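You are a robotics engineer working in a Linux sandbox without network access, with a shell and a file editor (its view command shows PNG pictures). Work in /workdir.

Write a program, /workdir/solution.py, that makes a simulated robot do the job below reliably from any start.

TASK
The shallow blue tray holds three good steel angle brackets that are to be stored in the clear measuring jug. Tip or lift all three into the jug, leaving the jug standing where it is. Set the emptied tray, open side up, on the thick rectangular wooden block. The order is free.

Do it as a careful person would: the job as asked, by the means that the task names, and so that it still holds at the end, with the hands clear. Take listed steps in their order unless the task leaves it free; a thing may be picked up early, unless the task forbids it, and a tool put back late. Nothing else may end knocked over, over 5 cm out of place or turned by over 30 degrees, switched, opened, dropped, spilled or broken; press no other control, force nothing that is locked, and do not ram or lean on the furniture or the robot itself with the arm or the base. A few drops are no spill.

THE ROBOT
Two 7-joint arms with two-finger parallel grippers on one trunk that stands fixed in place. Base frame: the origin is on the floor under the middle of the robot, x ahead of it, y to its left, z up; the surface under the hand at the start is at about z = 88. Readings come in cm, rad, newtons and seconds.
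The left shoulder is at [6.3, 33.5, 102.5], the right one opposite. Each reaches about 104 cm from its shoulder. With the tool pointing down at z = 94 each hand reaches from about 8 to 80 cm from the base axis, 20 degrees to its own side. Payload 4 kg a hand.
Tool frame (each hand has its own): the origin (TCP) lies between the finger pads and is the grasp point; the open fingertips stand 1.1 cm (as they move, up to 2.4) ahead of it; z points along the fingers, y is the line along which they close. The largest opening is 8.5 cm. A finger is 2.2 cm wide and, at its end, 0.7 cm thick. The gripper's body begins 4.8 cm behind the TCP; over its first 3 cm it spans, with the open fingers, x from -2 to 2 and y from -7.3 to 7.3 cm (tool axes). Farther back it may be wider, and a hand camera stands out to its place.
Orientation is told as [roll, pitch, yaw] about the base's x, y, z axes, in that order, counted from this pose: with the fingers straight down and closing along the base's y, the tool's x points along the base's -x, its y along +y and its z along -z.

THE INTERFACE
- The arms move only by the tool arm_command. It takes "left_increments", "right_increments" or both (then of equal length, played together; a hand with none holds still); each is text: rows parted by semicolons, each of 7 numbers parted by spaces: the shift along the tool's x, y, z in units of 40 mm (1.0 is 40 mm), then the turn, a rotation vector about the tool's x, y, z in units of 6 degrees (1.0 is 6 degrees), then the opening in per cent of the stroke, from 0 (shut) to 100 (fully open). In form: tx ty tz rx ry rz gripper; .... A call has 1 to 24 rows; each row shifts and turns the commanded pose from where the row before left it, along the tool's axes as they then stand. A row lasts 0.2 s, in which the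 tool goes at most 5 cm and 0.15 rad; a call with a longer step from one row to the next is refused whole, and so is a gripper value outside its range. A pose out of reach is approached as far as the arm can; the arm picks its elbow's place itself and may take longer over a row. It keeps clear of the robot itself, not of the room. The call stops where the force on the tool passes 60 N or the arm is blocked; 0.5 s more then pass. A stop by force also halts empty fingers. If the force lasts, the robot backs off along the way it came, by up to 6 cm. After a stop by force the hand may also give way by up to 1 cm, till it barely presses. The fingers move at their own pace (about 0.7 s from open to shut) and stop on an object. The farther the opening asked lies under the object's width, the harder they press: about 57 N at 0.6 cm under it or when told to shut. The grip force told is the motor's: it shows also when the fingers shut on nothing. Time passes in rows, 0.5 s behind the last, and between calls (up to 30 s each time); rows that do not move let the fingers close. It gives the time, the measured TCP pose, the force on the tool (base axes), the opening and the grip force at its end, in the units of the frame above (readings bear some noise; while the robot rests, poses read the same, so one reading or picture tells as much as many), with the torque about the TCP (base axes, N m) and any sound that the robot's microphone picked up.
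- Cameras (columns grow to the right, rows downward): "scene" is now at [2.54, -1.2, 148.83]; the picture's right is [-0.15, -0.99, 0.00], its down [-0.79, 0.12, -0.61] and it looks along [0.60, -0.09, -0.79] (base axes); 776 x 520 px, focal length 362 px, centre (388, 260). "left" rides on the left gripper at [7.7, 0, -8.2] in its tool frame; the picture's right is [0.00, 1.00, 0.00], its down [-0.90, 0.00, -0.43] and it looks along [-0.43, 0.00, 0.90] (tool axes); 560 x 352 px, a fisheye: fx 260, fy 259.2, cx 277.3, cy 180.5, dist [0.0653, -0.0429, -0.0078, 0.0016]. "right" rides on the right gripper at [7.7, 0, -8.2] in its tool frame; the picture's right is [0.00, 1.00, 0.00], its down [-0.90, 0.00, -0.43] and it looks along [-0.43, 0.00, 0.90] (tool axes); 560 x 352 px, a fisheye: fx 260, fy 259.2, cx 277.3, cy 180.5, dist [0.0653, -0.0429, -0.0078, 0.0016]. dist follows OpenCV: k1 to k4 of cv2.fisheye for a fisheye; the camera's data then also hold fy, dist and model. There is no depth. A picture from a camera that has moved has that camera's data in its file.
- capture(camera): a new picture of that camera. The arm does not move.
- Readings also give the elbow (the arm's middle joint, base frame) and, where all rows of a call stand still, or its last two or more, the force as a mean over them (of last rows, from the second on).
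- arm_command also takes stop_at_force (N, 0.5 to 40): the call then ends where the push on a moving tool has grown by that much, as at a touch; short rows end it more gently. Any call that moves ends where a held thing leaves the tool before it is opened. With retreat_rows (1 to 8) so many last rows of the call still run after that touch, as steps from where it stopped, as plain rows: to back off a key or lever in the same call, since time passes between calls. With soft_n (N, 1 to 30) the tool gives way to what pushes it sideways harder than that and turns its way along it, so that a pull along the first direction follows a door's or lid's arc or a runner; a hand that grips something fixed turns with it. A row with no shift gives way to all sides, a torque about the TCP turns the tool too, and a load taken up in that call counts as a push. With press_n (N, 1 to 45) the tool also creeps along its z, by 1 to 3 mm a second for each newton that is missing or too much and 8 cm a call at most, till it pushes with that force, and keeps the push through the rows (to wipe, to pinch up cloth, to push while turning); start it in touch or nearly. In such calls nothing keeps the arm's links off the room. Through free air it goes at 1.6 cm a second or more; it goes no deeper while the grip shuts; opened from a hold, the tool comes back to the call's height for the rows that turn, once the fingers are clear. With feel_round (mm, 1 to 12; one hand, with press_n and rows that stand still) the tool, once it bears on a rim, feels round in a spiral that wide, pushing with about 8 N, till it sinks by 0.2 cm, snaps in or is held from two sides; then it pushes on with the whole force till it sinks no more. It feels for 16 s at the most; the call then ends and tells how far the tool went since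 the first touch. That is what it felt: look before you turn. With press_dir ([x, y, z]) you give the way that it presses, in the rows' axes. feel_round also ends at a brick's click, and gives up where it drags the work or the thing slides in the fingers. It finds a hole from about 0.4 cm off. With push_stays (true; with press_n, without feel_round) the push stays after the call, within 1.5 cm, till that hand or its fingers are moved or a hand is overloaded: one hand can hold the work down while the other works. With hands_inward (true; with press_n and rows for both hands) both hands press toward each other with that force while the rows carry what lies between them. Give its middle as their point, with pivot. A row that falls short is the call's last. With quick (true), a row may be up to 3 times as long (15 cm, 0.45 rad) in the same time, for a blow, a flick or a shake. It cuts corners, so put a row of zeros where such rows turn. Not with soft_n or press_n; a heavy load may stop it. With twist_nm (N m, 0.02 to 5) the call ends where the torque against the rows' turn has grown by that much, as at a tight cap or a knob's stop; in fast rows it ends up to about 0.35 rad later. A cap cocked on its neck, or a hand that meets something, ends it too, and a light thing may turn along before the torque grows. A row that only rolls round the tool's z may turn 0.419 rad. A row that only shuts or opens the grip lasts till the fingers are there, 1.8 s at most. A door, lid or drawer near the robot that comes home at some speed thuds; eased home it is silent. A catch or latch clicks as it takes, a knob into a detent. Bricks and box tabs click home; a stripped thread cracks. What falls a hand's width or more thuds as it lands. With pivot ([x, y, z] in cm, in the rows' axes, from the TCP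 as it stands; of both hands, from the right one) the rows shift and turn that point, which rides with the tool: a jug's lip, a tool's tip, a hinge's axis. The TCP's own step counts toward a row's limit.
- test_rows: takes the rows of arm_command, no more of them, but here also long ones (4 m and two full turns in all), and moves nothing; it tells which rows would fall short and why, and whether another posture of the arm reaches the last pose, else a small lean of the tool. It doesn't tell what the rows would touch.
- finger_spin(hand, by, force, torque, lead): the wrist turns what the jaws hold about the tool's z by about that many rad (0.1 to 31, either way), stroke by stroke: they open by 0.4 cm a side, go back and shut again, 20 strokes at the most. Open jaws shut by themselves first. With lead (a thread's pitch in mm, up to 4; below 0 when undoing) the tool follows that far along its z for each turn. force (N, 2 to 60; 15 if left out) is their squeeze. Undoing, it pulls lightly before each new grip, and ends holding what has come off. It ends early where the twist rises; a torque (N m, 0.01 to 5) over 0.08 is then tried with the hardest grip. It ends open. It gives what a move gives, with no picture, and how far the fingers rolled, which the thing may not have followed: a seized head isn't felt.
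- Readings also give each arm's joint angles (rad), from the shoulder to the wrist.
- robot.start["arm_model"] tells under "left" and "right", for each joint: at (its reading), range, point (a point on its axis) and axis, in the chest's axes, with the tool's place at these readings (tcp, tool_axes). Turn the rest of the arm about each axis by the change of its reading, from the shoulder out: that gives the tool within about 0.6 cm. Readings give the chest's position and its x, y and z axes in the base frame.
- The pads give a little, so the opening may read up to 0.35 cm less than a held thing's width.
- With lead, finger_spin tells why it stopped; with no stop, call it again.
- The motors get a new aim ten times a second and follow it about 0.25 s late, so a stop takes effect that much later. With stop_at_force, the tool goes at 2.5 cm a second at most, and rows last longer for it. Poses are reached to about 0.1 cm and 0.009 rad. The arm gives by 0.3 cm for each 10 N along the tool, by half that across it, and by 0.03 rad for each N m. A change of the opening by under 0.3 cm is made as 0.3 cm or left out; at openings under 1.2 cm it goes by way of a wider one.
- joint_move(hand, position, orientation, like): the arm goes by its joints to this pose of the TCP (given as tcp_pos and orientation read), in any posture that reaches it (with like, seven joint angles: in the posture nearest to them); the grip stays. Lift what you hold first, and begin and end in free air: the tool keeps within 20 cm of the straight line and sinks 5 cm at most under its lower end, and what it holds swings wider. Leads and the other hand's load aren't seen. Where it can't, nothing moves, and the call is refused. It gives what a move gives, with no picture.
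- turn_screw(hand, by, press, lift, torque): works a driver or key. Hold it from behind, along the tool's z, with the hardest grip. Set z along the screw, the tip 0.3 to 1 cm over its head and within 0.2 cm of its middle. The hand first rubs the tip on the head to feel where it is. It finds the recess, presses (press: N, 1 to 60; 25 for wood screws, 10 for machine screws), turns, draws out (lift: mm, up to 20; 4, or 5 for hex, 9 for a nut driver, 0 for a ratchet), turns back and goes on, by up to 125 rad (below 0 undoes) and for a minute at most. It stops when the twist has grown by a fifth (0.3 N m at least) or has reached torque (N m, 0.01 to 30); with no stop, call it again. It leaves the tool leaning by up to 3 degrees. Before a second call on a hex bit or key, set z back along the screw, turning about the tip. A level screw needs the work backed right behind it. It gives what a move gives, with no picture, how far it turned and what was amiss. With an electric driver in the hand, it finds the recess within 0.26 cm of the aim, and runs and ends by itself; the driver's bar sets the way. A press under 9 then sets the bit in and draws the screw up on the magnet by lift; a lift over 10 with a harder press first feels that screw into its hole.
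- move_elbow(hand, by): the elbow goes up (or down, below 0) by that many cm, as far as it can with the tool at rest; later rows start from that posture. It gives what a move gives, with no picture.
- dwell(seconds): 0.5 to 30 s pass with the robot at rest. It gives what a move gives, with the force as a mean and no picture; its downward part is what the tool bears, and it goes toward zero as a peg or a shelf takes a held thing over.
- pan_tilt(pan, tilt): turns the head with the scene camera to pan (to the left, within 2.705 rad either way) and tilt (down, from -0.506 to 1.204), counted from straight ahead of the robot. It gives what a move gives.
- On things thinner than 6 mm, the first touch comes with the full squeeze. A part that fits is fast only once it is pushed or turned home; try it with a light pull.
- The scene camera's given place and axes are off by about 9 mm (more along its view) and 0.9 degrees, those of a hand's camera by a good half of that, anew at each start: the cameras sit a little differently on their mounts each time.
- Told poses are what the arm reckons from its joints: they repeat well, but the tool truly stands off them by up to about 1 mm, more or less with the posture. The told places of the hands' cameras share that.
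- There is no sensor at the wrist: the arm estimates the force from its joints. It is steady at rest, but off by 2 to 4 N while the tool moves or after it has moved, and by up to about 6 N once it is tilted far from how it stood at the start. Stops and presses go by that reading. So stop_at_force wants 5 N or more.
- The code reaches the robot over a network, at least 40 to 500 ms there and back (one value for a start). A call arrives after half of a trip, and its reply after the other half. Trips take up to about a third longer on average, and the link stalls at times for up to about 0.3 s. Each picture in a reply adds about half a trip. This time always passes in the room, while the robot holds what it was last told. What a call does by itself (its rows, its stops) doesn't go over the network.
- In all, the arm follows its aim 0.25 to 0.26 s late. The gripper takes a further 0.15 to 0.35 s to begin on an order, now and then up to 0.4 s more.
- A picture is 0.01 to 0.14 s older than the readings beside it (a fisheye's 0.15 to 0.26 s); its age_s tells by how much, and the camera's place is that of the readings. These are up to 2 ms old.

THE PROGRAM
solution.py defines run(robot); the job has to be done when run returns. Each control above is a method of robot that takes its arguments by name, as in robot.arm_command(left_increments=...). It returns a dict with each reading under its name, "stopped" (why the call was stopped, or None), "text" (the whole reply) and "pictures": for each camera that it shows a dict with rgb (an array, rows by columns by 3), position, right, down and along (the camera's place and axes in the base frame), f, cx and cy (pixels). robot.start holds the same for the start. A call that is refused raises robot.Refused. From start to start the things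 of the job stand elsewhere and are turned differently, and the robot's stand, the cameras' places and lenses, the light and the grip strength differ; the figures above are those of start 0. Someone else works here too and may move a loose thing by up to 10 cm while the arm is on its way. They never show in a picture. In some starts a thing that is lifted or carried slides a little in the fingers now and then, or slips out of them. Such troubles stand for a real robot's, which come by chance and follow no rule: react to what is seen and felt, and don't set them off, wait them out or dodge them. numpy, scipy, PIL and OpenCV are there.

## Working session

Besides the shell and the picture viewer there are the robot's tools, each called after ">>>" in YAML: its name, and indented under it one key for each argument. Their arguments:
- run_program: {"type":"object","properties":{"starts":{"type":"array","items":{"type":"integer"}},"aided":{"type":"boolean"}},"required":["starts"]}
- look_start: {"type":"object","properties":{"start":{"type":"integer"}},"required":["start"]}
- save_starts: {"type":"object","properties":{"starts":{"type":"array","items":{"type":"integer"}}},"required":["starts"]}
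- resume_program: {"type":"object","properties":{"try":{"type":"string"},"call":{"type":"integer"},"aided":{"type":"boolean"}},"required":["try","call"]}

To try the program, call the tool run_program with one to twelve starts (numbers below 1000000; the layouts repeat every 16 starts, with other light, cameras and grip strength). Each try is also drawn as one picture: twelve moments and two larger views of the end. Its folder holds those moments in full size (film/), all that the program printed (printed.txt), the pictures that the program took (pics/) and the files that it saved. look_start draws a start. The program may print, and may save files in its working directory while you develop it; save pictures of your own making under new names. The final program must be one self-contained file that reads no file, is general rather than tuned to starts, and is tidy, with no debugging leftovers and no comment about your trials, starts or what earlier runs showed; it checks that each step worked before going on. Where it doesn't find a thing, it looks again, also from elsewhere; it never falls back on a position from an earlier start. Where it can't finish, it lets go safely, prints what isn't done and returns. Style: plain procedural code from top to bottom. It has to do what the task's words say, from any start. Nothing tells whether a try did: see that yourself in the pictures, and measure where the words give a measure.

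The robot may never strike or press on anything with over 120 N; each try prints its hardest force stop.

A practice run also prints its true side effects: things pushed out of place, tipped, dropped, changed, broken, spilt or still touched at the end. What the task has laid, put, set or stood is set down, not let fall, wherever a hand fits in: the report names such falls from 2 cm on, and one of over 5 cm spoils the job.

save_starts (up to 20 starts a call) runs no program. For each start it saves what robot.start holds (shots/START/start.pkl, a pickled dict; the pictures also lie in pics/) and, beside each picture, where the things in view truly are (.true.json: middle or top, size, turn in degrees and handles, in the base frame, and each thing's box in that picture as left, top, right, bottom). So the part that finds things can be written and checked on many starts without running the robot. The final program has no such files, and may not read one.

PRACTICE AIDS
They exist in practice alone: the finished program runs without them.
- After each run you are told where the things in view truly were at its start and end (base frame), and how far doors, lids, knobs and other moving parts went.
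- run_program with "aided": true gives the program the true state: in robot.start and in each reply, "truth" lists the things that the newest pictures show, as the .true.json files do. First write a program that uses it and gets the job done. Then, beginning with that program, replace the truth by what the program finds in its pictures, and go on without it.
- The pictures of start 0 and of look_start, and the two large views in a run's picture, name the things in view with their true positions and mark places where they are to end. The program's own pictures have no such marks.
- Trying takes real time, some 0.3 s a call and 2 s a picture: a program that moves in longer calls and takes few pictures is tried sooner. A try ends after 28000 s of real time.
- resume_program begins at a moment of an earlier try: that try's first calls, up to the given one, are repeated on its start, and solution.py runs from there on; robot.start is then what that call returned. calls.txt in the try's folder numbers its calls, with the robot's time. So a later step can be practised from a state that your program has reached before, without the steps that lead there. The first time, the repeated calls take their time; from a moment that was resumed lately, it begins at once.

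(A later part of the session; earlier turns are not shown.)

```bash
cd /workdir; python3 -c "
import json
for s in range(16):
    d=json.load(open(f'shots/{s}/pics/000_scene.true.json'))
    print('---',s)
    for t in (d if isinstance(d,list) else d.get('things',d)):
        print(t)
"
```

```text
--- 0
{'name': 'angle bracket', 'centre': [46.7, -16.2, 90.3], 'size': [4.0, 3.0, 4.0], 'yaw': -106.0, 'tilt': 0, 'foot_top_z': [88.3, 92.3], 'box': [416, 243, 436, 268]}
{'name': 'measuring jug', 'centre': [34.7, 13.7, 95.2], 'size': [17.3, 12.0, 14.5], 'yaw': -82.0, 'tilt': 0, 'foot_top_z': [88.0, 102.5], 'handles': [[35.8, 5.8, 96.0]], 'box': [194, 259, 321, 362]}
{'name': 'angle bracket', 'centre': [46.0, -9.0, 90.3], 'size': [4.0, 3.0, 4.0], 'yaw': 180.0, 'tilt': 0, 'foot_top_z': [88.3, 92.3], 'box': [384, 248, 401, 277]}
{'name': 'angle bracket', 'centre': [44.6, -3.5, 90.3], 'size': [4.0, 3.0, 4.0], 'yaw': -91.0, 'tilt': 0, 'foot_top_z': [88.3, 92.3], 'box': [355, 260, 377, 284]}
{'name': 'hinge tray', 'centre': [46.0, -9.0, 89.0], 'size': [22.0, 12.0, 2.0], 'yaw': -90.0, 'tilt': 0, 'foot_top_z': [88.0, 90.0], 'box': [336, 236, 453, 300]}
{'name': 'butcher block sample', 'centre': [66.0, -35.7, 89.9], 'size': [20.0, 15.0, 3.8], 'yaw': -179.0, 'tilt': 0, 'foot_top_z': [88.0, 91.8], 'box': [447, 153, 536, 224]}
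{'name': 'red shop rag', 'centre': [36.0, -45.0, 88.3], 'corners': [[30.6, -51.6, 88.2], [42.5, -50.5, 88.1], [41.5, -38.4, 88.1], [29.5, -39.8, 88.1]], 'top_z': 90.0, 'own_corners': [[41.5, -38.4, 88.1], [40.9, -38.3, 88.3], [40.9, -38.7, 88.4], [41.4, -39.0, 88.6]], 'lies_open': 0.27, 'box': [537, 258, 626, 320]}
{'name': 'voltage pen', 'centre': [74.0, -5.3, 88.9], 'size': [14.5, 2.0, 1.8], 'yaw': -90.0, 'tilt': 0, 'foot_top_z': [88.0, 89.8], 'box': [331, 175, 389, 187]}
--- 1
{'name': 'angle bracket', 'centre': [55.9, -11.6, 90.3], 'size': [4.0, 3.0, 4.0], 'yaw': 144.0, 'tilt': 0, 'foot_top_z': [88.3, 92.3], 'box': [428, 281, 447, 305]}
{'name': 'measuring jug', 'centre': [75.4, 18.3, 95.2], 'size': [17.3, 12.0, 14.5], 'yaw': -167.0, 'tilt': 0, 'foot_top_z': [88.0, 102.5], 'handles': [[67.6, 16.5, 96.0]], 'box': [321, 229, 355, 260]}
{'name': 'angle bracket', 'centre': [56.0, -4.0, 90.3], 'size': [4.0, 3.0, 4.0], 'yaw': 180.0, 'tilt': 0, 'foot_top_z': [88.3, 92.3], 'box': [404, 282, 415, 303]}
{'name': 'angle bracket', 'centre': [57.3, 1.1, 90.3], 'size': [4.0, 3.0, 4.0], 'yaw': 76.0, 'tilt': 0, 'foot_top_z': [88.3, 92.3], 'box': [383, 281, 400, 298]}
{'name': 'hinge tray', 'centre': [56.0, -4.0, 89.0], 'size': [22.0, 12.0, 2.0], 'yaw': -90.0, 'tilt': 0, 'foot_top_z': [88.0, 90.0], 'box': [368, 276, 453, 316]}
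{'name': 'butcher block sample', 'centre': [53.3, -29.6, 90.1], 'size': [20.0, 15.0, 3.8], 'yaw': -31.0, 'tilt': 2, 'foot_top_z': [88.0, 92.2], 'box': [465, 266, 547, 348]}
{'name': 'drain pipe coupling', 'centre': [72.3, -13.9, 147.5], 'size': [5.4, 5.4, 5.0], 'yaw': -112.0, 'tilt': 0, 'foot_top_z': [145.0, 150.0], 'box': [460, 0, 496, 35]}
{'name': 'drain pipe coupling', 'centre': [72.3, -20.6, 147.5], 'size': [5.4, 5.4, 5.0], 'yaw': -103.0, 'tilt': 0, 'foot_top_z': [145.0, 150.0], 'box': [496, 0, 527, 35]}
{'name': 'drain pipe coupling', 'centre': [72.2, -6.9, 147.5], 'size': [5.4, 5.4, 5.0], 'yaw': -102.0, 'tilt': 0, 'foot_top_z': [145.0, 150.0], 'box': [423, 0, 456, 35]}
--- 2
{'name': 'angle bracket', 'centre': [39.7, -1.7, 90.3], 'size': [4.0, 3.0, 4.0], 'yaw': -128.0, 'tilt': 0, 'foot_top_z': [88.3, 92.3], 'box': [407, 246, 430, 275]}
{'name': 'measuring jug', 'centre': [57.4, 36.1, 95.2], 'size': [17.3, 12.0, 14.5], 'yaw': 52.0, 'tilt': 0, 'foot_top_z': [88.0, 102.5], 'handles': [[62.3, 42.5, 96.0]], 'box': [224, 133, 294, 212]}
{'name': 'angle bracket', 'centre': [41.0, 6.0, 90.3], 'size': [4.0, 3.0, 4.0], 'yaw': 180.0, 'tilt': 0, 'foot_top_z': [88.3, 92.3], 'box': [375, 239, 391, 266]}
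{'name': 'angle bracket', 'centre': [41.0, 12.5, 90.3], 'size': [4.0, 3.0, 4.0], 'yaw': 180.0, 'tilt': 0, 'foot_top_z': [88.3, 92.3], 'box': [345, 236, 361, 263]}
{'name': 'hinge tray', 'centre': [41.0, 6.0, 89.0], 'size': [22.0, 12.0, 2.0], 'yaw': -90.0, 'tilt': 0, 'foot_top_z': [88.0, 90.0], 'box': [327, 228, 435, 287]}
{'name': 'butcher block sample', 'centre': [65.3, -20.0, 89.9], 'size': [20.0, 15.0, 3.8], 'yaw': 99.0, 'tilt': 0, 'foot_top_z': [88.0, 91.8], 'box': [452, 155, 549, 211]}
{'name': 'red ball valve', 'centre': [70.9, -19.0, 123.5], 'size': [6.4, 3.0, 3.0], 'yaw': -96.0, 'tilt': 0, 'foot_top_z': [122.0, 125.0], 'box': [521, 0, 557, 27]}
{'name': 'red shop rag', 'centre': [31.0, -30.0, 88.3], 'corners': [[25.6, -36.6, 88.2], [37.5, -35.5, 88.1], [36.5, -23.4, 88.1], [24.5, -24.8, 88.1]], 'top_z': 90.0, 'own_corners': [[36.5, -23.4, 88.1], [35.9, -23.3, 88.3], [35.9, -23.7, 88.4], [36.4, -24.0, 88.6]], 'lies_open': 0.27, 'box': [523, 287, 604, 346]}
{'name': 'blue ball valve lever', 'centre': [71.2, -35.0, 126.2], 'handles': [[71.3, -36.0, 126.2]], 'moves': 'turns', 'axis': [0.0, 0.0, 1.0], 'pivot': [70.9, -31.5, 126.0], 'now': -0.0, 'shut_open': [90.0, 0.0]}
{'name': 'ground fault test button', 'centre': [76.3, -10.0, 112.0], 'handles': [[75.9, -10.0, 112.0]], 'moves': 'slides', 'axis': [1.0, 0.0, 0.0], 'now': -0.0, 'shut_open': [0.0, 0.4], 'box': [470, 60, 479, 70]}
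{'name': 'spare wafer downlight', 'centre': [29.0, 50.0, 88.8], 'size': [14.0, 14.0, 1.6], 'yaw': 180.0, 'tilt': 0, 'foot_top_z': [88.0, 89.6], 'box': [120, 256, 196, 325]}
{'name': 'ground fault reset button', 'centre': [76.3, -10.0, 108.0], 'handles': [[75.9, -10.0, 108.0]], 'moves': 'slides', 'axis': [1.0, 0.0, 0.0], 'now': -0.0, 'shut_open': [0.0, 0.4], 'box': [466, 79, 474, 88]}
--- 3
{'name': 'angle bracket', 'centre': [52.0, -16.2, 90.3], 'size': [4.0, 3.0, 4.0], 'yaw': 65.0, 'tilt': 0, 'foot_top_z': [88.3, 92.3], 'box': [440, 289, 461, 307]}
{'name': 'measuring jug', 'centre': [60.0, 15.4, 95.2], 'size': [17.3, 12.0, 14.5], 'yaw': 175.0, 'tilt': 0, 'foot_top_z': [88.0, 102.5], 'handles': [[52.0, 16.2, 96.0]], 'box': [305, 225, 354, 293]}
{'name': 'angle bracket', 'centre': [51.0, -9.0, 90.3], 'size': [4.0, 3.0, 4.0], 'yaw': 180.0, 'tilt': 0, 'foot_top_z': [88.3, 92.3], 'box': [416, 288, 429, 310]}
{'name': 'angle bracket', 'centre': [47.6, -2.4, 90.3], 'size': [4.0, 3.0, 4.0], 'yaw': -60.0, 'tilt': 0, 'foot_top_z': [88.3, 92.3], 'box': [388, 304, 408, 318]}
{'name': 'hinge tray', 'centre': [51.0, -9.0, 89.0], 'size': [22.0, 12.0, 2.0], 'yaw': -90.0, 'tilt': 0, 'foot_top_z': [88.0, 90.0], 'box': [380, 282, 470, 323]}
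{'name': 'butcher block sample', 'centre': [69.8, -42.0, 89.9], 'size': [20.0, 15.0, 3.8], 'yaw': 3.0, 'tilt': 0, 'foot_top_z': [88.0, 91.8], 'box': [491, 226, 568, 280]}
{'name': 'red shop rag', 'centre': [41.0, -45.0, 88.3], 'corners': [[35.6, -51.6, 88.2], [47.5, -50.5, 88.1], [46.5, -38.4, 88.1], [34.5, -39.7, 88.1]], 'top_z': 90.0, 'own_corners': [[46.5, -38.4, 88.1], [45.9, -38.3, 88.3], [45.9, -38.7, 88.4], [46.4, -39.0, 88.6]], 'lies_open': 0.27, 'box': [540, 313, 617, 363]}
{'name': 'drain pipe coupling', 'centre': [67.3, -25.6, 147.5], 'size': [5.4, 5.4, 5.0], 'yaw': -103.0, 'tilt': 0, 'foot_top_z': [145.0, 150.0], 'box': [522, 0, 562, 21]}
{'name': 'drain pipe coupling', 'centre': [67.3, -18.9, 147.5], 'size': [5.4, 5.4, 5.0], 'yaw': -112.0, 'tilt': 0, 'foot_top_z': [145.0, 150.0], 'box': [482, 0, 520, 21]}
{'name': 'drain pipe elbow', 'centre': [69.2, -35.9, 147.4], 'size': [8.2, 8.2, 4.8], 'yaw': -89.0, 'tilt': 0, 'foot_top_z': [145.0, 149.8], 'box': [572, 0, 627, 19]}
{'name': 'drain pipe coupling', 'centre': [67.2, -11.9, 147.5], 'size': [5.4, 5.4, 5.0], 'yaw': -102.0, 'tilt': 0, 'foot_top_z': [145.0, 150.0], 'box': [442, 0, 477, 22]}
{'name': 'spare wafer downlight', 'centre': [39.0, 35.0, 88.8], 'size': [14.0, 14.0, 1.6], 'yaw': -180.0, 'tilt': 0, 'foot_top_z': [88.0, 89.6], 'box': [205, 316, 270, 377]}
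--- 4
{'name': 'angle bracket', 'centre': [48.1, -6.5, 90.3], 'size': [4.0, 3.0, 4.0], 'yaw': 65.0, 'tilt': 0, 'foot_top_z': [88.3, 92.3], 'box': [416, 317, 440, 336]}
{'name': 'measuring jug', 'centre': [64.6, 29.9, 95.2], 'size': [17.3, 12.0, 14.5], 'yaw': 130.0, 'tilt': 0, 'foot_top_z': [88.0, 102.5], 'handles': [[59.3, 36.0, 96.0]], 'box': [238, 213, 309, 285]}
{'name': 'angle bracket', 'centre': [51.0, 1.0, 90.3], 'size': [4.0, 3.0, 4.0], 'yaw': 180.0, 'tilt': 0, 'foot_top_z': [88.3, 92.3], 'box': [387, 300, 401, 326]}
{'name': 'angle bracket', 'centre': [52.7, 9.3, 90.3], 'size': [4.0, 3.0, 4.0], 'yaw': -7.0, 'tilt': 0, 'foot_top_z': [88.3, 92.3], 'box': [349, 304, 367, 319]}
{'name': 'hinge tray', 'centre': [51.0, 1.0, 89.0], 'size': [22.0, 12.0, 2.0], 'yaw': -90.0, 'tilt': 0, 'foot_top_z': [88.0, 90.0], 'box': [342, 293, 445, 343]}
{'name': 'butcher block sample', 'centre': [63.4, -23.5, 89.9], 'size': [20.0, 15.0, 3.8], 'yaw': 168.0, 'tilt': 0, 'foot_top_z': [88.0, 91.8], 'box': [458, 244, 528, 319]}
{'name': 'red shop rag', 'centre': [41.0, -35.0, 88.3], 'corners': [[35.6, -41.6, 88.2], [47.5, -40.5, 88.1], [46.5, -28.4, 88.1], [34.5, -29.8, 88.1]], 'top_z': 90.0, 'own_corners': [[46.5, -28.4, 88.1], [45.9, -28.3, 88.3], [45.9, -28.7, 88.4], [46.4, -29.0, 88.6]], 'lies_open': 0.27, 'box': [529, 336, 614, 393]}
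{'name': 'drain pipe coupling', 'centre': [67.3, -8.9, 147.5], 'size': [5.4, 5.4, 5.0], 'yaw': -112.0, 'tilt': 0, 'foot_top_z': [145.0, 150.0], 'box': [447, 0, 483, 2]}
{'name': 'drain pipe coupling', 'centre': [67.2, -1.9, 147.5], 'size': [5.4, 5.4, 5.0], 'yaw': -102.0, 'tilt': 0, 'foot_top_z': [145.0, 150.0], 'box': [402, 0, 437, 2]}
{'name': 'spare wafer downlight', 'centre': [39.0, 45.0, 88.8], 'size': [14.0, 14.0, 1.6], 'yaw': 180.0, 'tilt': 0, 'foot_top_z': [88.0, 89.6], 'box': [139, 326, 214, 394]}
--- 5
{'name': 'angle bracket', 'centre': [59.2, 4.3, 90.3], 'size': [4.0, 3.0, 4.0], 'yaw': -79.0, 'tilt': 0, 'foot_top_z': [88.3, 92.3], 'box': [377, 249, 399, 273]}
{'name': 'measuring jug', 'centre': [46.7, 33.0, 95.2], 'size': [17.3, 12.0, 14.5], 'yaw': -83.0, 'tilt': 0, 'foot_top_z': [88.0, 102.5], 'handles': [[47.7, 25.1, 96.0]], 'box': [150, 230, 271, 331]}
{'name': 'angle bracket', 'centre': [56.0, 11.0, 90.3], 'size': [4.0, 3.0, 4.0], 'yaw': 180.0, 'tilt': 0, 'foot_top_z': [88.3, 92.3], 'box': [345, 256, 362, 285]}
{'name': 'angle bracket', 'centre': [55.0, 18.7, 90.3], 'size': [4.0, 3.0, 4.0], 'yaw': 58.0, 'tilt': 0, 'foot_top_z': [88.3, 92.3], 'box': [302, 265, 327, 287]}
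{'name': 'hinge tray', 'centre': [56.0, 11.0, 89.0], 'size': [22.0, 12.0, 2.0], 'yaw': -90.0, 'tilt': 0, 'foot_top_z': [88.0, 90.0], 'box': [291, 247, 410, 305]}
{'name': 'butcher block sample', 'centre': [65.8, -21.6, 89.9], 'size': [20.0, 15.0, 3.8], 'yaw': 26.0, 'tilt': 0, 'foot_top_z': [88.0, 91.8], 'box': [459, 205, 576, 297]}
{'name': 'red shop rag', 'centre': [46.0, -25.0, 88.3], 'corners': [[40.6, -31.6, 88.2], [52.5, -30.5, 88.1], [51.5, -18.4, 88.1], [39.5, -19.8, 88.1]], 'top_z': 90.0, 'own_corners': [[51.5, -18.4, 88.1], [50.9, -18.3, 88.3], [50.9, -18.7, 88.4], [51.4, -19.0, 88.6]], 'lies_open': 0.27, 'box': [504, 303, 591, 363]}
--- 6
{'name': 'angle bracket', 'centre': [48.8, 3.2, 90.3], 'size': [4.0, 3.0, 4.0], 'yaw': 118.0, 'tilt': 0, 'foot_top_z': [88.3, 92.3], 'box': [447, 330, 473, 356]}
{'name': 'measuring jug', 'centre': [42.4, 39.4, 95.2], 'size': [17.3, 12.0, 14.5], 'yaw': -3.0, 'tilt': 0, 'foot_top_z': [88.0, 102.5], 'handles': [[50.4, 39.0, 96.0]], 'box': [239, 261, 312, 352]}
{'name': 'angle bracket', 'centre': [51.0, 11.0, 90.3], 'size': [4.0, 3.0, 4.0], 'yaw': 180.0, 'tilt': 0, 'foot_top_z': [88.3, 92.3], 'box': [416, 311, 435, 339]}
{'name': 'angle bracket', 'centre': [48.9, 19.1, 90.3], 'size': [4.0, 3.0, 4.0], 'yaw': -97.0, 'tilt': 0, 'foot_top_z': [88.3, 92.3], 'box': [375, 309, 398, 336]}
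{'name': 'hinge tray', 'centre': [51.0, 11.0, 89.0], 'size': [22.0, 12.0, 2.0], 'yaw': -90.0, 'tilt': 0, 'foot_top_z': [88.0, 90.0], 'box': [368, 295, 480, 369]}
{'name': 'butcher block sample', 'centre': [58.2, -14.7, 89.9], 'size': [20.0, 15.0, 3.8], 'yaw': 149.0, 'tilt': 0, 'foot_top_z': [88.0, 91.8], 'box': [492, 287, 610, 389]}
{'name': 'red shop rag', 'centre': [41.0, -25.0, 88.3], 'corners': [[35.6, -31.6, 88.2], [47.5, -30.5, 88.1], [46.5, -18.4, 88.1], [34.5, -19.8, 88.1]], 'top_z': 90.0, 'own_corners': [[46.5, -18.4, 88.1], [45.9, -18.3, 88.3], [45.9, -18.7, 88.4], [46.4, -19.0, 88.6]], 'lies_open': 0.27, 'box': [569, 391, 663, 478]}
{'name': 'drain pipe coupling', 'centre': [67.3, -5.6, 147.5], 'size': [5.4, 5.4, 5.0], 'yaw': -103.0, 'tilt': 0, 'foot_top_z': [145.0, 150.0], 'box': [585, 0, 633, 8]}
{'name': 'drain pipe coupling', 'centre': [67.3, 1.1, 147.5], 'size': [5.4, 5.4, 5.0], 'yaw': -112.0, 'tilt': 0, 'foot_top_z': [145.0, 150.0], 'box': [532, 0, 576, 6]}
{'name': 'drain pipe elbow', 'centre': [69.2, -15.9, 147.4], 'size': [8.2, 8.2, 4.8], 'yaw': -89.0, 'tilt': 0, 'foot_top_z': [145.0, 149.8], 'box': [660, 0, 692, 7]}
{'name': 'drain pipe coupling', 'centre': [67.3, 8.1, 147.5], 'size': [5.4, 5.4, 5.0], 'yaw': -102.0, 'tilt': 0, 'foot_top_z': [145.0, 150.0], 'box': [481, 0, 521, 4]}
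{'name': 'red ball valve', 'centre': [80.9, -14.0, 123.5], 'size': [6.4, 3.0, 3.0], 'yaw': -96.0, 'tilt': 0, 'foot_top_z': [122.0, 125.0], 'box': [579, 124, 621, 146]}
--- 7
{'name': 'angle bracket', 'centre': [58.1, -12.0, 90.3], 'size': [4.0, 3.0, 4.0], 'yaw': 147.0, 'tilt': 0, 'foot_top_z': [88.3, 92.3], 'box': [348, 224, 366, 251]}
{'name': 'measuring jug', 'centre': [78.6, 21.8, 95.2], 'size': [17.3, 12.0, 14.5], 'yaw': -3.0, 'tilt': 0, 'foot_top_z': [88.0, 102.5], 'handles': [[86.6, 21.4, 96.0]], 'box': [154, 150, 226, 232]}
{'name': 'angle bracket', 'centre': [56.0, -4.0, 90.3], 'size': [4.0, 3.0, 4.0], 'yaw': 180.0, 'tilt': 0, 'foot_top_z': [88.3, 92.3], 'box': [314, 238, 333, 266]}
{'name': 'angle bracket', 'centre': [57.8, 1.9, 90.3], 'size': [4.0, 3.0, 4.0], 'yaw': 66.0, 'tilt': 0, 'foot_top_z': [88.3, 92.3], 'box': [286, 242, 307, 264]}
{'name': 'hinge tray', 'centre': [56.0, -4.0, 89.0], 'size': [22.0, 12.0, 2.0], 'yaw': -90.0, 'tilt': 0, 'foot_top_z': [88.0, 90.0], 'box': [270, 225, 380, 292]}
{'name': 'butcher block sample', 'centre': [56.0, -33.4, 90.2], 'size': [20.0, 15.0, 3.8], 'yaw': 156.0, 'tilt': 2, 'foot_top_z': [88.0, 92.3], 'box': [413, 190, 485, 266]}
{'name': 'red shop rag', 'centre': [46.1, -40.0, 88.3], 'corners': [[40.7, -46.5, 88.6], [52.6, -45.5, 88.1], [51.7, -34.1, 88.2], [39.4, -35.0, 88.1]], 'top_z': 90.3, 'own_corners': [[51.1, -33.7, 88.1], [50.3, -33.5, 88.2], [50.5, -33.6, 88.2], [51.7, -34.1, 88.2]], 'lies_open': 0.26, 'box': [471, 229, 532, 285]}
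{'name': 'spare wafer downlight', 'centre': [44.0, 40.0, 88.8], 'size': [14.0, 14.0, 1.6], 'yaw': 180.0, 'tilt': 0, 'foot_top_z': [88.0, 89.6], 'box': [41, 322, 132, 405]}
--- 8
{'name': 'angle bracket', 'centre': [53.0, -9.5, 90.3], 'size': [4.0, 3.0, 4.0], 'yaw': 134.0, 'tilt': 0, 'foot_top_z': [88.3, 92.3], 'box': [396, 280, 415, 305]}
{'name': 'measuring jug', 'centre': [68.3, 20.1, 95.2], 'size': [17.3, 12.0, 14.5], 'yaw': 12.0, 'tilt': 0, 'foot_top_z': [88.0, 102.5], 'handles': [[76.2, 21.8, 96.0]], 'box': [264, 211, 317, 280]}
{'name': 'angle bracket', 'centre': [51.0, -4.0, 90.3], 'size': [4.0, 3.0, 4.0], 'yaw': 180.0, 'tilt': 0, 'foot_top_z': [88.3, 92.3], 'box': [378, 289, 391, 312]}
{'name': 'angle bracket', 'centre': [47.5, 4.6, 90.3], 'size': [4.0, 3.0, 4.0], 'yaw': -91.0, 'tilt': 0, 'foot_top_z': [88.3, 92.3], 'box': [341, 305, 359, 323]}
{'name': 'hinge tray', 'centre': [51.0, -4.0, 89.0], 'size': [22.0, 12.0, 2.0], 'yaw': -90.0, 'tilt': 0, 'foot_top_z': [88.0, 90.0], 'box': [340, 281, 432, 328]}
{'name': 'butcher block sample', 'centre': [59.6, -30.8, 89.9], 'size': [20.0, 15.0, 3.8], 'yaw': -85.0, 'tilt': 0, 'foot_top_z': [88.0, 91.8], 'box': [435, 244, 525, 300]}
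{'name': 'red shop rag', 'centre': [41.0, -40.0, 88.3], 'corners': [[35.6, -46.6, 88.2], [47.5, -45.5, 88.1], [46.5, -33.4, 88.1], [34.5, -34.8, 88.1]], 'top_z': 90.0, 'own_corners': [[46.5, -33.4, 88.1], [45.9, -33.3, 88.3], [45.9, -33.7, 88.4], [46.4, -34.0, 88.6]], 'lies_open': 0.27, 'box': [502, 304, 574, 355]}
{'name': 'spare wafer downlight', 'centre': [39.0, 40.0, 88.8], 'size': [14.0, 14.0, 1.6], 'yaw': 180.0, 'tilt': 0, 'foot_top_z': [88.0, 89.6], 'box': [149, 331, 222, 400]}
{'name': 'drain pipe coupling', 'centre': [67.3, -20.6, 147.5], 'size': [5.4, 5.4, 5.0], 'yaw': -103.0, 'tilt': 0, 'foot_top_z': [145.0, 150.0], 'box': [459, 0, 494, 13]}
{'name': 'drain pipe coupling', 'centre': [67.3, -13.9, 147.5], 'size': [5.4, 5.4, 5.0], 'yaw': -112.0, 'tilt': 0, 'foot_top_z': [145.0, 150.0], 'box': [419, 0, 453, 13]}
{'name': 'drain pipe coupling', 'centre': [67.2, -6.9, 147.5], 'size': [5.4, 5.4, 5.0], 'yaw': -102.0, 'tilt': 0, 'foot_top_z': [145.0, 150.0], 'box': [377, 0, 410, 13]}
--- 9
{'name': 'angle bracket', 'centre': [54.1, -1.9, 90.3], 'size': [4.0, 3.0, 4.0], 'yaw': -16.0, 'tilt': 0, 'foot_top_z': [88.3, 92.3], 'box': [370, 276, 388, 292]}
{'name': 'measuring jug', 'centre': [79.0, 32.4, 95.2], 'size': [17.3, 12.0, 14.5], 'yaw': -38.0, 'tilt': 0, 'foot_top_z': [88.0, 102.5], 'handles': [[85.3, 27.4, 96.0]], 'box': [213, 160, 266, 235]}
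{'name': 'angle bracket', 'centre': [56.0, 6.0, 90.3], 'size': [4.0, 3.0, 4.0], 'yaw': 180.0, 'tilt': 0, 'foot_top_z': [88.3, 92.3], 'box': [335, 261, 350, 287]}
{'name': 'angle bracket', 'centre': [59.5, 13.2, 90.3], 'size': [4.0, 3.0, 4.0], 'yaw': 173.0, 'tilt': 0, 'foot_top_z': [88.3, 92.3], 'box': [303, 251, 320, 276]}
{'name': 'hinge tray', 'centre': [56.0, 6.0, 89.0], 'size': [22.0, 12.0, 2.0], 'yaw': -90.0, 'tilt': 0, 'foot_top_z': [88.0, 90.0], 'box': [289, 253, 395, 305]}
{'name': 'butcher block sample', 'centre': [63.5, -23.7, 89.9], 'size': [20.0, 15.0, 3.8], 'yaw': 19.0, 'tilt': 0, 'foot_top_z': [88.0, 91.8], 'box': [422, 208, 523, 289]}
{'name': 'red shop rag', 'centre': [46.0, -30.0, 88.3], 'corners': [[40.6, -36.6, 88.2], [52.5, -35.5, 88.1], [51.5, -23.4, 88.1], [39.5, -24.8, 88.1]], 'top_z': 90.0, 'own_corners': [[51.5, -23.4, 88.1], [50.9, -23.3, 88.3], [50.9, -23.7, 88.4], [51.4, -24.0, 88.6]], 'lies_open': 0.27, 'box': [479, 281, 558, 337]}
--- 10
{'name': 'angle bracket', 'centre': [55.3, -14.4, 90.3], 'size': [4.0, 3.0, 4.0], 'yaw': 92.0, 'tilt': 0, 'foot_top_z': [88.3, 92.3], 'box': [390, 295, 411, 319]}
{'name': 'measuring jug', 'centre': [72.7, 20.8, 95.2], 'size': [17.3, 12.0, 14.5], 'yaw': 144.0, 'tilt': 0, 'foot_top_z': [88.0, 102.5], 'handles': [[66.2, 25.5, 96.0]], 'box': [200, 224, 271, 295]}
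{'name': 'angle bracket', 'centre': [56.0, -9.0, 90.3], 'size': [4.0, 3.0, 4.0], 'yaw': 180.0, 'tilt': 0, 'foot_top_z': [88.3, 92.3], 'box': [367, 295, 384, 322]}
{'name': 'angle bracket', 'centre': [58.7, -1.4, 90.3], 'size': [4.0, 3.0, 4.0], 'yaw': -86.0, 'tilt': 0, 'foot_top_z': [88.3, 92.3], 'box': [329, 295, 351, 316]}
{'name': 'hinge tray', 'centre': [56.0, -9.0, 89.0], 'size': [22.0, 12.0, 2.0], 'yaw': -90.0, 'tilt': 0, 'foot_top_z': [88.0, 90.0], 'box': [324, 284, 431, 344]}
{'name': 'butcher block sample', 'centre': [59.8, -41.1, 90.0], 'size': [20.0, 15.0, 3.8], 'yaw': -64.0, 'tilt': 1, 'foot_top_z': [88.0, 92.0], 'box': [452, 243, 556, 321]}
{'name': 'spare wafer downlight', 'centre': [44.0, 35.0, 88.8], 'size': [14.0, 14.0, 1.6], 'yaw': 180.0, 'tilt': 0, 'foot_top_z': [88.0, 89.6], 'box': [100, 360, 188, 443]}
--- 11
{'name': 'angle bracket', 'centre': [43.3, -10.6, 90.3], 'size': [4.0, 3.0, 4.0], 'yaw': 137.0, 'tilt': 0, 'foot_top_z': [88.3, 92.3], 'box': [431, 284, 458, 315]}
{'name': 'measuring jug', 'centre': [50.7, 19.0, 95.2], 'size': [17.3, 12.0, 14.5], 'yaw': -37.0, 'tilt': 0, 'foot_top_z': [88.0, 102.5], 'handles': [[57.1, 14.2, 96.0]], 'box': [250, 210, 330, 300]}
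{'name': 'angle bracket', 'centre': [41.0, -4.0, 90.3], 'size': [4.0, 3.0, 4.0], 'yaw': 180.0, 'tilt': 0, 'foot_top_z': [88.3, 92.3], 'box': [403, 295, 419, 324]}
{'name': 'angle bracket', 'centre': [40.5, 3.8, 90.3], 'size': [4.0, 3.0, 4.0], 'yaw': -75.0, 'tilt': 0, 'foot_top_z': [88.3, 92.3], 'box': [359, 302, 383, 326]}
{'name': 'hinge tray', 'centre': [41.0, -4.0, 89.0], 'size': [22.0, 12.0, 2.0], 'yaw': -90.0, 'tilt': 0, 'foot_top_z': [88.0, 90.0], 'box': [353, 286, 472, 343]}
{'name': 'butcher block sample', 'centre': [63.6, -35.4, 89.9], 'size': [20.0, 15.0, 3.8], 'yaw': -135.0, 'tilt': 0, 'foot_top_z': [88.0, 91.8], 'box': [487, 190, 600, 274]}
{'name': 'red ball valve', 'centre': [70.9, -29.0, 123.5], 'size': [6.4, 3.0, 3.0], 'yaw': -96.0, 'tilt': 0, 'foot_top_z': [122.0, 125.0], 'box': [533, 54, 547, 74]}
{'name': 'red shop rag', 'centre': [31.0, -40.0, 88.3], 'corners': [[25.6, -46.6, 88.2], [37.5, -45.5, 88.1], [36.5, -33.4, 88.1], [24.5, -34.8, 88.1]], 'top_z': 90.0, 'own_corners': [[36.5, -33.4, 88.1], [35.9, -33.3, 88.3], [35.9, -33.7, 88.4], [36.4, -34.0, 88.6]], 'lies_open': 0.27, 'box': [567, 330, 664, 400]}
{'name': 'spare wafer downlight', 'centre': [29.0, 40.0, 88.8], 'size': [14.0, 14.0, 1.6], 'yaw': 180.0, 'tilt': 0, 'foot_top_z': [88.0, 89.6], 'box': [119, 332, 205, 417]}
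{'name': 'ground fault test button', 'centre': [76.3, -20.0, 112.0], 'handles': [[75.9, -20.0, 112.0]], 'moves': 'slides', 'axis': [1.0, 0.0, 0.0], 'now': -0.0, 'shut_open': [0.0, 0.4], 'box': [481, 107, 490, 117]}
{'name': 'ground fault reset button', 'centre': [76.3, -20.0, 108.0], 'handles': [[75.9, -20.0, 108.0]], 'moves': 'slides', 'axis': [1.0, 0.0, 0.0], 'now': -0.0, 'shut_open': [0.0, 0.4], 'box': [478, 125, 487, 134]}
{'name': 'blue ball valve', 'centre': [70.9, -41.5, 123.5], 'size': [6.4, 3.0, 3.0], 'yaw': -84.0, 'tilt': 0, 'foot_top_z': [122.0, 125.0]}
--- 12
{'name': 'angle bracket', 'centre': [56.7, -1.4, 90.3], 'size': [4.0, 3.0, 4.0], 'yaw': -143.0, 'tilt': 0, 'foot_top_z': [88.3, 92.3], 'box': [375, 226, 394, 250]}
{'name': 'measuring jug', 'centre': [37.8, 24.9, 95.2], 'size': [17.3, 12.0, 14.5], 'yaw': 155.0, 'tilt': 0, 'foot_top_z': [88.0, 102.5], 'handles': [[30.5, 28.3, 96.0]], 'box': [217, 241, 297, 338]}
{'name': 'angle bracket', 'centre': [56.0, 6.0, 90.3], 'size': [4.0, 3.0, 4.0], 'yaw': 180.0, 'tilt': 0, 'foot_top_z': [88.3, 92.3], 'box': [350, 229, 362, 252]}
{'name': 'angle bracket', 'centre': [55.4, 14.3, 90.3], 'size': [4.0, 3.0, 4.0], 'yaw': 142.0, 'tilt': 0, 'foot_top_z': [88.3, 92.3], 'box': [315, 231, 334, 256]}
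{'name': 'hinge tray', 'centre': [56.0, 6.0, 89.0], 'size': [22.0, 12.0, 2.0], 'yaw': -90.0, 'tilt': 0, 'foot_top_z': [88.0, 90.0], 'box': [311, 224, 400, 266]}
{'name': 'butcher block sample', 'centre': [53.4, -19.3, 90.1], 'size': [20.0, 15.0, 3.8], 'yaw': -43.0, 'tilt': 2, 'foot_top_z': [88.0, 92.2], 'box': [408, 208, 502, 290]}
{'name': 'red shop rag', 'centre': [46.0, -30.0, 88.3], 'corners': [[40.5, -36.6, 88.2], [52.4, -35.5, 88.1], [51.3, -23.5, 88.1], [39.5, -24.8, 88.1]], 'top_z': 90.0, 'own_corners': [[51.3, -23.5, 88.1], [50.9, -23.4, 88.1], [50.8, -23.7, 88.2], [51.4, -24.1, 88.3]], 'lies_open': 0.26, 'box': [477, 249, 537, 295]}
--- 13
{'name': 'angle bracket', 'centre': [41.9, 8.3, 90.3], 'size': [4.0, 3.0, 4.0], 'yaw': 90.0, 'tilt': 0, 'foot_top_z': [88.3, 92.3], 'box': [328, 353, 351, 377]}
{'name': 'measuring jug', 'centre': [52.7, 21.4, 95.2], 'size': [17.3, 12.0, 14.5], 'yaw': -169.0, 'tilt': 0, 'foot_top_z': [88.0, 102.5], 'handles': [[44.8, 19.9, 96.0]], 'box': [228, 245, 304, 352]}
{'name': 'angle bracket', 'centre': [46.0, 1.0, 90.3], 'size': [4.0, 3.0, 4.0], 'yaw': 180.0, 'tilt': 0, 'foot_top_z': [88.3, 92.3], 'box': [373, 332, 389, 364]}
{'name': 'angle bracket', 'centre': [48.5, 7.5, 90.3], 'size': [4.0, 3.0, 4.0], 'yaw': 97.0, 'tilt': 0, 'foot_top_z': [88.3, 92.3], 'box': [336, 323, 358, 350]}
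{'name': 'hinge tray', 'centre': [46.0, 1.0, 89.0], 'size': [22.0, 12.0, 2.0], 'yaw': -90.0, 'tilt': 0, 'foot_top_z': [88.0, 90.0], 'box': [316, 323, 445, 385]}
{'name': 'butcher block sample', 'centre': [50.4, -28.3, 90.1], 'size': [20.0, 15.0, 3.8], 'yaw': -108.0, 'tilt': 2, 'foot_top_z': [88.0, 92.2], 'box': [475, 286, 597, 383]}
{'name': 'red shop rag', 'centre': [36.0, -35.0, 88.3], 'corners': [[30.5, -41.6, 88.2], [42.4, -40.5, 88.1], [41.4, -28.6, 88.1], [29.5, -29.8, 88.1]], 'top_z': 90.0, 'own_corners': [[41.4, -28.6, 88.1], [40.9, -28.5, 88.3], [40.9, -28.9, 88.5], [41.4, -29.5, 88.7]], 'lies_open': 0.27, 'box': [548, 371, 652, 446]}
{'name': 'spare wafer downlight', 'centre': [34.0, 45.0, 88.8], 'size': [14.0, 14.0, 1.6], 'yaw': 180.0, 'tilt': 0, 'foot_top_z': [88.0, 89.6], 'box': [54, 372, 154, 467]}
{'name': 'red ball valve', 'centre': [75.9, -24.0, 123.5], 'size': [6.4, 3.0, 3.0], 'yaw': -96.0, 'tilt': 0, 'foot_top_z': [122.0, 125.0], 'box': [500, 92, 518, 112]}
--- 14
{'name': 'angle bracket', 'centre': [58.8, -0.3, 90.3], 'size': [4.0, 3.0, 4.0], 'yaw': -47.0, 'tilt': 0, 'foot_top_z': [88.3, 92.3], 'box': [368, 249, 387, 264]}
{'name': 'measuring jug', 'centre': [70.9, 36.8, 95.2], 'size': [17.3, 12.0, 14.5], 'yaw': 125.0, 'tilt': 0, 'foot_top_z': [88.0, 102.5], 'handles': [[66.3, 43.4, 96.0]], 'box': [208, 180, 273, 242]}
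{'name': 'angle bracket', 'centre': [56.0, 6.0, 90.3], 'size': [4.0, 3.0, 4.0], 'yaw': 180.0, 'tilt': 0, 'foot_top_z': [88.3, 92.3], 'box': [348, 251, 361, 273]}
{'name': 'angle bracket', 'centre': [55.0, 10.7, 90.3], 'size': [4.0, 3.0, 4.0], 'yaw': -13.0, 'tilt': 0, 'foot_top_z': [88.3, 92.3], 'box': [327, 264, 344, 277]}
{'name': 'hinge tray', 'centre': [56.0, 6.0, 89.0], 'size': [22.0, 12.0, 2.0], 'yaw': -90.0, 'tilt': 0, 'foot_top_z': [88.0, 90.0], 'box': [310, 244, 398, 288]}
{'name': 'butcher block sample', 'centre': [65.6, -19.2, 89.9], 'size': [20.0, 15.0, 3.8], 'yaw': -60.0, 'tilt': 0, 'foot_top_z': [88.0, 91.8], 'box': [400, 203, 488, 268]}
{'name': 'red shop rag', 'centre': [46.0, -30.0, 88.3], 'corners': [[40.6, -36.6, 88.2], [52.5, -35.5, 88.1], [51.5, -23.4, 88.1], [39.5, -24.8, 88.1]], 'top_z': 90.0, 'own_corners': [[51.5, -23.4, 88.1], [50.9, -23.3, 88.3], [50.9, -23.7, 88.4], [51.4, -24.0, 88.6]], 'lies_open': 0.27, 'box': [469, 268, 534, 314]}
--- 15
{'name': 'angle bracket', 'centre': [42.5, -6.2, 90.3], 'size': [4.0, 3.0, 4.0], 'yaw': 100.0, 'tilt': 0, 'foot_top_z': [88.3, 92.3], 'box': [414, 366, 437, 389]}
{'name': 'measuring jug', 'centre': [57.8, 34.2, 95.4], 'size': [17.3, 12.0, 14.5], 'yaw': 4.0, 'tilt': 2, 'foot_top_z': [88.0, 102.8], 'handles': [[65.8, 34.8, 96.1]], 'box': [221, 270, 283, 345]}
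{'name': 'angle bracket', 'centre': [46.0, 1.0, 90.3], 'size': [4.0, 3.0, 4.0], 'yaw': 180.0, 'tilt': 0, 'foot_top_z': [88.3, 92.3], 'box': [385, 350, 399, 376]}
{'name': 'angle bracket', 'centre': [46.0, 7.5, 90.3], 'size': [4.0, 3.0, 4.0], 'yaw': 180.0, 'tilt': 0, 'foot_top_z': [88.3, 92.3], 'box': [356, 349, 371, 375]}
{'name': 'hinge tray', 'centre': [46.0, 1.0, 89.0], 'size': [22.0, 12.0, 2.0], 'yaw': -90.0, 'tilt': 0, 'foot_top_z': [88.0, 90.0], 'box': [339, 341, 444, 396]}
{'name': 'butcher block sample', 'centre': [62.6, -23.0, 89.9], 'size': [20.0, 15.0, 3.8], 'yaw': -25.0, 'tilt': 0, 'foot_top_z': [88.0, 91.8], 'box': [445, 277, 519, 355]}
{'name': 'drain pipe coupling', 'centre': [62.3, -8.9, 147.5], 'size': [5.4, 5.4, 5.0], 'yaw': -112.0, 'tilt': 0, 'foot_top_z': [145.0, 150.0], 'box': [444, 27, 485, 69]}
{'name': 'drain pipe coupling', 'centre': [62.3, -15.6, 147.5], 'size': [5.4, 5.4, 5.0], 'yaw': -103.0, 'tilt': 0, 'foot_top_z': [145.0, 150.0], 'box': [487, 44, 492, 69]}
{'name': 'drain pipe coupling', 'centre': [62.2, -1.9, 147.5], 'size': [5.4, 5.4, 5.0], 'yaw': -102.0, 'tilt': 0, 'foot_top_z': [145.0, 150.0], 'box': [399, 27, 437, 69]}
{'name': 'red shop rag', 'centre': [36.0, -35.0, 88.3], 'corners': [[30.6, -41.6, 88.2], [42.5, -40.5, 88.1], [41.5, -28.4, 88.1], [29.5, -29.8, 88.1]], 'top_z': 90.0, 'own_corners': [[41.5, -28.4, 88.1], [40.9, -28.3, 88.3], [40.9, -28.7, 88.4], [41.4, -29.0, 88.6]], 'lies_open': 0.27, 'box': [530, 388, 622, 454]}
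{'name': 'drain pipe elbow', 'centre': [64.2, -25.9, 147.4], 'size': [8.2, 8.2, 4.8], 'yaw': -89.0, 'tilt': 0, 'foot_top_z': [145.0, 149.8], 'box': [567, 48, 594, 66]}
{'name': 'drain pipe coupling', 'centre': [69.1, -15.7, 147.5], 'size': [5.4, 5.4, 5.0], 'yaw': -67.0, 'tilt': 0, 'foot_top_z': [145.0, 150.0], 'box': [479, 27, 491, 64]}
{'name': 'drain pipe coupling', 'centre': [69.3, -8.8, 147.5], 'size': [5.4, 5.4, 5.0], 'yaw': -109.0, 'tilt': 0, 'foot_top_z': [145.0, 150.0], 'box': [439, 26, 467, 64]}
{'name': 'drain pipe coupling', 'centre': [69.3, -2.2, 147.5], 'size': [5.4, 5.4, 5.0], 'yaw': -78.0, 'tilt': 0, 'foot_top_z': [145.0, 150.0], 'box': [402, 26, 432, 27]}
{'name': 'spare wafer downlight', 'centre': [34.0, 45.0, 88.8], 'size': [14.0, 14.0, 1.6], 'yaw': 180.0, 'tilt': 0, 'foot_top_z': [88.0, 89.6], 'box': [125, 378, 207, 458]}
```

```bash
cd /workdir; mkdir -p view; python3 -c "
import pickle, numpy as np, cv2
for g in range(4):
    ims=[]
    for s in range(4*g,4*g+4):
        d=pickle.load(open(f'shots/{s}/start.pkl','rb'))
        im=d['pictures']['scene']['rgb'][:,:,::-1].copy()
        cv2.putText(im,str(s),(10,30),0,1,(0,255,255),2)
        ims.append(im)
        print(s,d['left_tcp_pos'],d['right_tcp_pos'],d['left_orientation'],d['right_orientation'],d['pictures']['scene']['position'],d['head pan, tilt'],d['pictures']['scene']['f'],d['chest position'],d['pictures']['left']['f'])
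    cv2.imwrite(f'view/g{g}.png',np.vstack([np.hstack(ims[:2]),np.hstack(ims[2:])]))
"
```

```text
0 [45.67, 5.32, 121.63] [32.67, -18.67, 121.61] [0.0, 0.0, 0.0] [0.0, 0.0, 0.0] [  2.54  -1.2  148.83] [-0.145, 0.918] 361.6 [-0.0, 0.01, 102.49] 260.0
1 [36.4, 9.66, 121.63] [34.66, -14.66, 124.29] [0.0, 0.0, 0.002] [0.0, -0.002, 0.0] [  3.68   0.26 150.42] [0.028, 0.737] 294.8 [-0.01, -0.01, 102.47] 260.0
2 [30.65, 21.73, 121.56] [35.12, -13.49, 121.62] [0.002, 0.002, -0.004] [0.0, 0.0, 0.0] [  2.17   0.86 148.34] [0.11, 0.979] 330.5 [-0.02, 0.0, 102.47] 260.0
3 [37.12, 6.12, 121.62] [35.6, -29.12, 121.63] [0.0, 0.0, 0.0] [0.0, -0.003, 0.002] [3.5300e+00 1.1000e-01 1.5014e+02] [0.012, 0.768] 289.9 [0.01, 0.01, 102.47] 260.0
4 [33.3, 17.52, 121.58] [35.64, -11.8, 121.63] [0.0, 0.0, 0.0] [0.002, 0.002, -0.002] [  3.73   0.48 150.51] [0.051, 0.728] 338.9 [0.01, 0.02, 102.49] 260.0
5 [32.34, 19.25, 121.62] [36.6, -8.76, 121.61] [0.0, 0.0, 0.0] [0.0, 0.0, 0.0] [  3.22   0.77 149.69] [0.087, 0.817] 398.1 [0.0, 0.01, 102.48] 260.0
6 [32.35, 19.25, 124.89] [36.27, -10.12, 121.57] [0.0, 0.0, -0.002] [0.0, 0.0, -0.002] [  3.21   3.05 150.49] [0.333, 0.73] 343.1 [0.01, 0.01, 102.48] 260.0
7 [35.17, 13.43, 121.6] [33.71, -16.6, 121.61] [0.0, -0.002, 0.0] [0.0, 0.0, 0.0] [  2.67  -2.37 149.32] [-0.279, 0.86] 359.8 [0.02, -0.0, 102.48] 260.0
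8 [35.21, 13.26, 121.58] [33.31, -17.45, 121.6] [0.0, 0.0, 0.0] [0.0, 0.0, 0.0] [  3.49  -0.8  150.13] [-0.089, 0.768] 293.1 [-0.01, 0.02, 102.49] 260.0
9 [33.36, 17.44, 121.64] [35.58, -12.34, 121.62] [-0.002, -0.002, 0.0] [0.0, -0.001, -0.001] [  3.27  -0.67 149.76] [-0.075, 0.81] 359.5 [-0.0, 0.0, 102.48] 260.0
10 [37.17, 5.97, 121.6] [31.63, -20.47, 125.1] [0.0, 0.0, 0.0] [-0.003, -0.002, 0.002] [  3.66  -1.64 150.65] [-0.175, 0.712] 355.3 [0.01, -0.0, 102.49] 260.0
11 [35.67, 12.02, 121.59] [33.8, -16.54, 121.61] [0.002, 0.0, 0.0] [0.002, 0.0, -0.003] [2.9900e+00 1.1000e-01 1.4927e+02] [0.012, 0.864] 368.8 [-0.0, 0.01, 102.49] 260.0
12 [31.3, 20.87, 121.59] [35.81, -11.73, 121.6] [0.0, 0.0, -0.002] [0.0, 0.0, -0.002] [  2.76  -0.43 149.02] [-0.051, 0.897] 302.1 [0.02, 0.01, 102.48] 260.0
13 [32.84, 18.4, 121.59] [34.92, -14.05, 121.59] [0.0, 0.002, 0.0] [0.0, 0.0, 0.0] [  3.76   0.   150.56] [0.0, 0.723] 393.7 [0.01, -0.01, 102.48] 260.0
14 [31.75, 20.31, 121.57] [36.15, -10.29, 121.63] [0.0, 0.0, 0.002] [0.0, 0.0, 0.0] [  3.18  -0.55 149.61] [-0.063, 0.827] 301.9 [-0.0, -0.01, 102.47] 260.0
15 [34.33, 15.29, 121.62] [35.79, -11.58, 121.61] [0.0, 0.0, -0.002] [0.0, 0.0, -0.003] [  4.04   0.32 151.13] [0.033, 0.661] 311.8 [0.0, -0.01, 102.47] 260.0
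```

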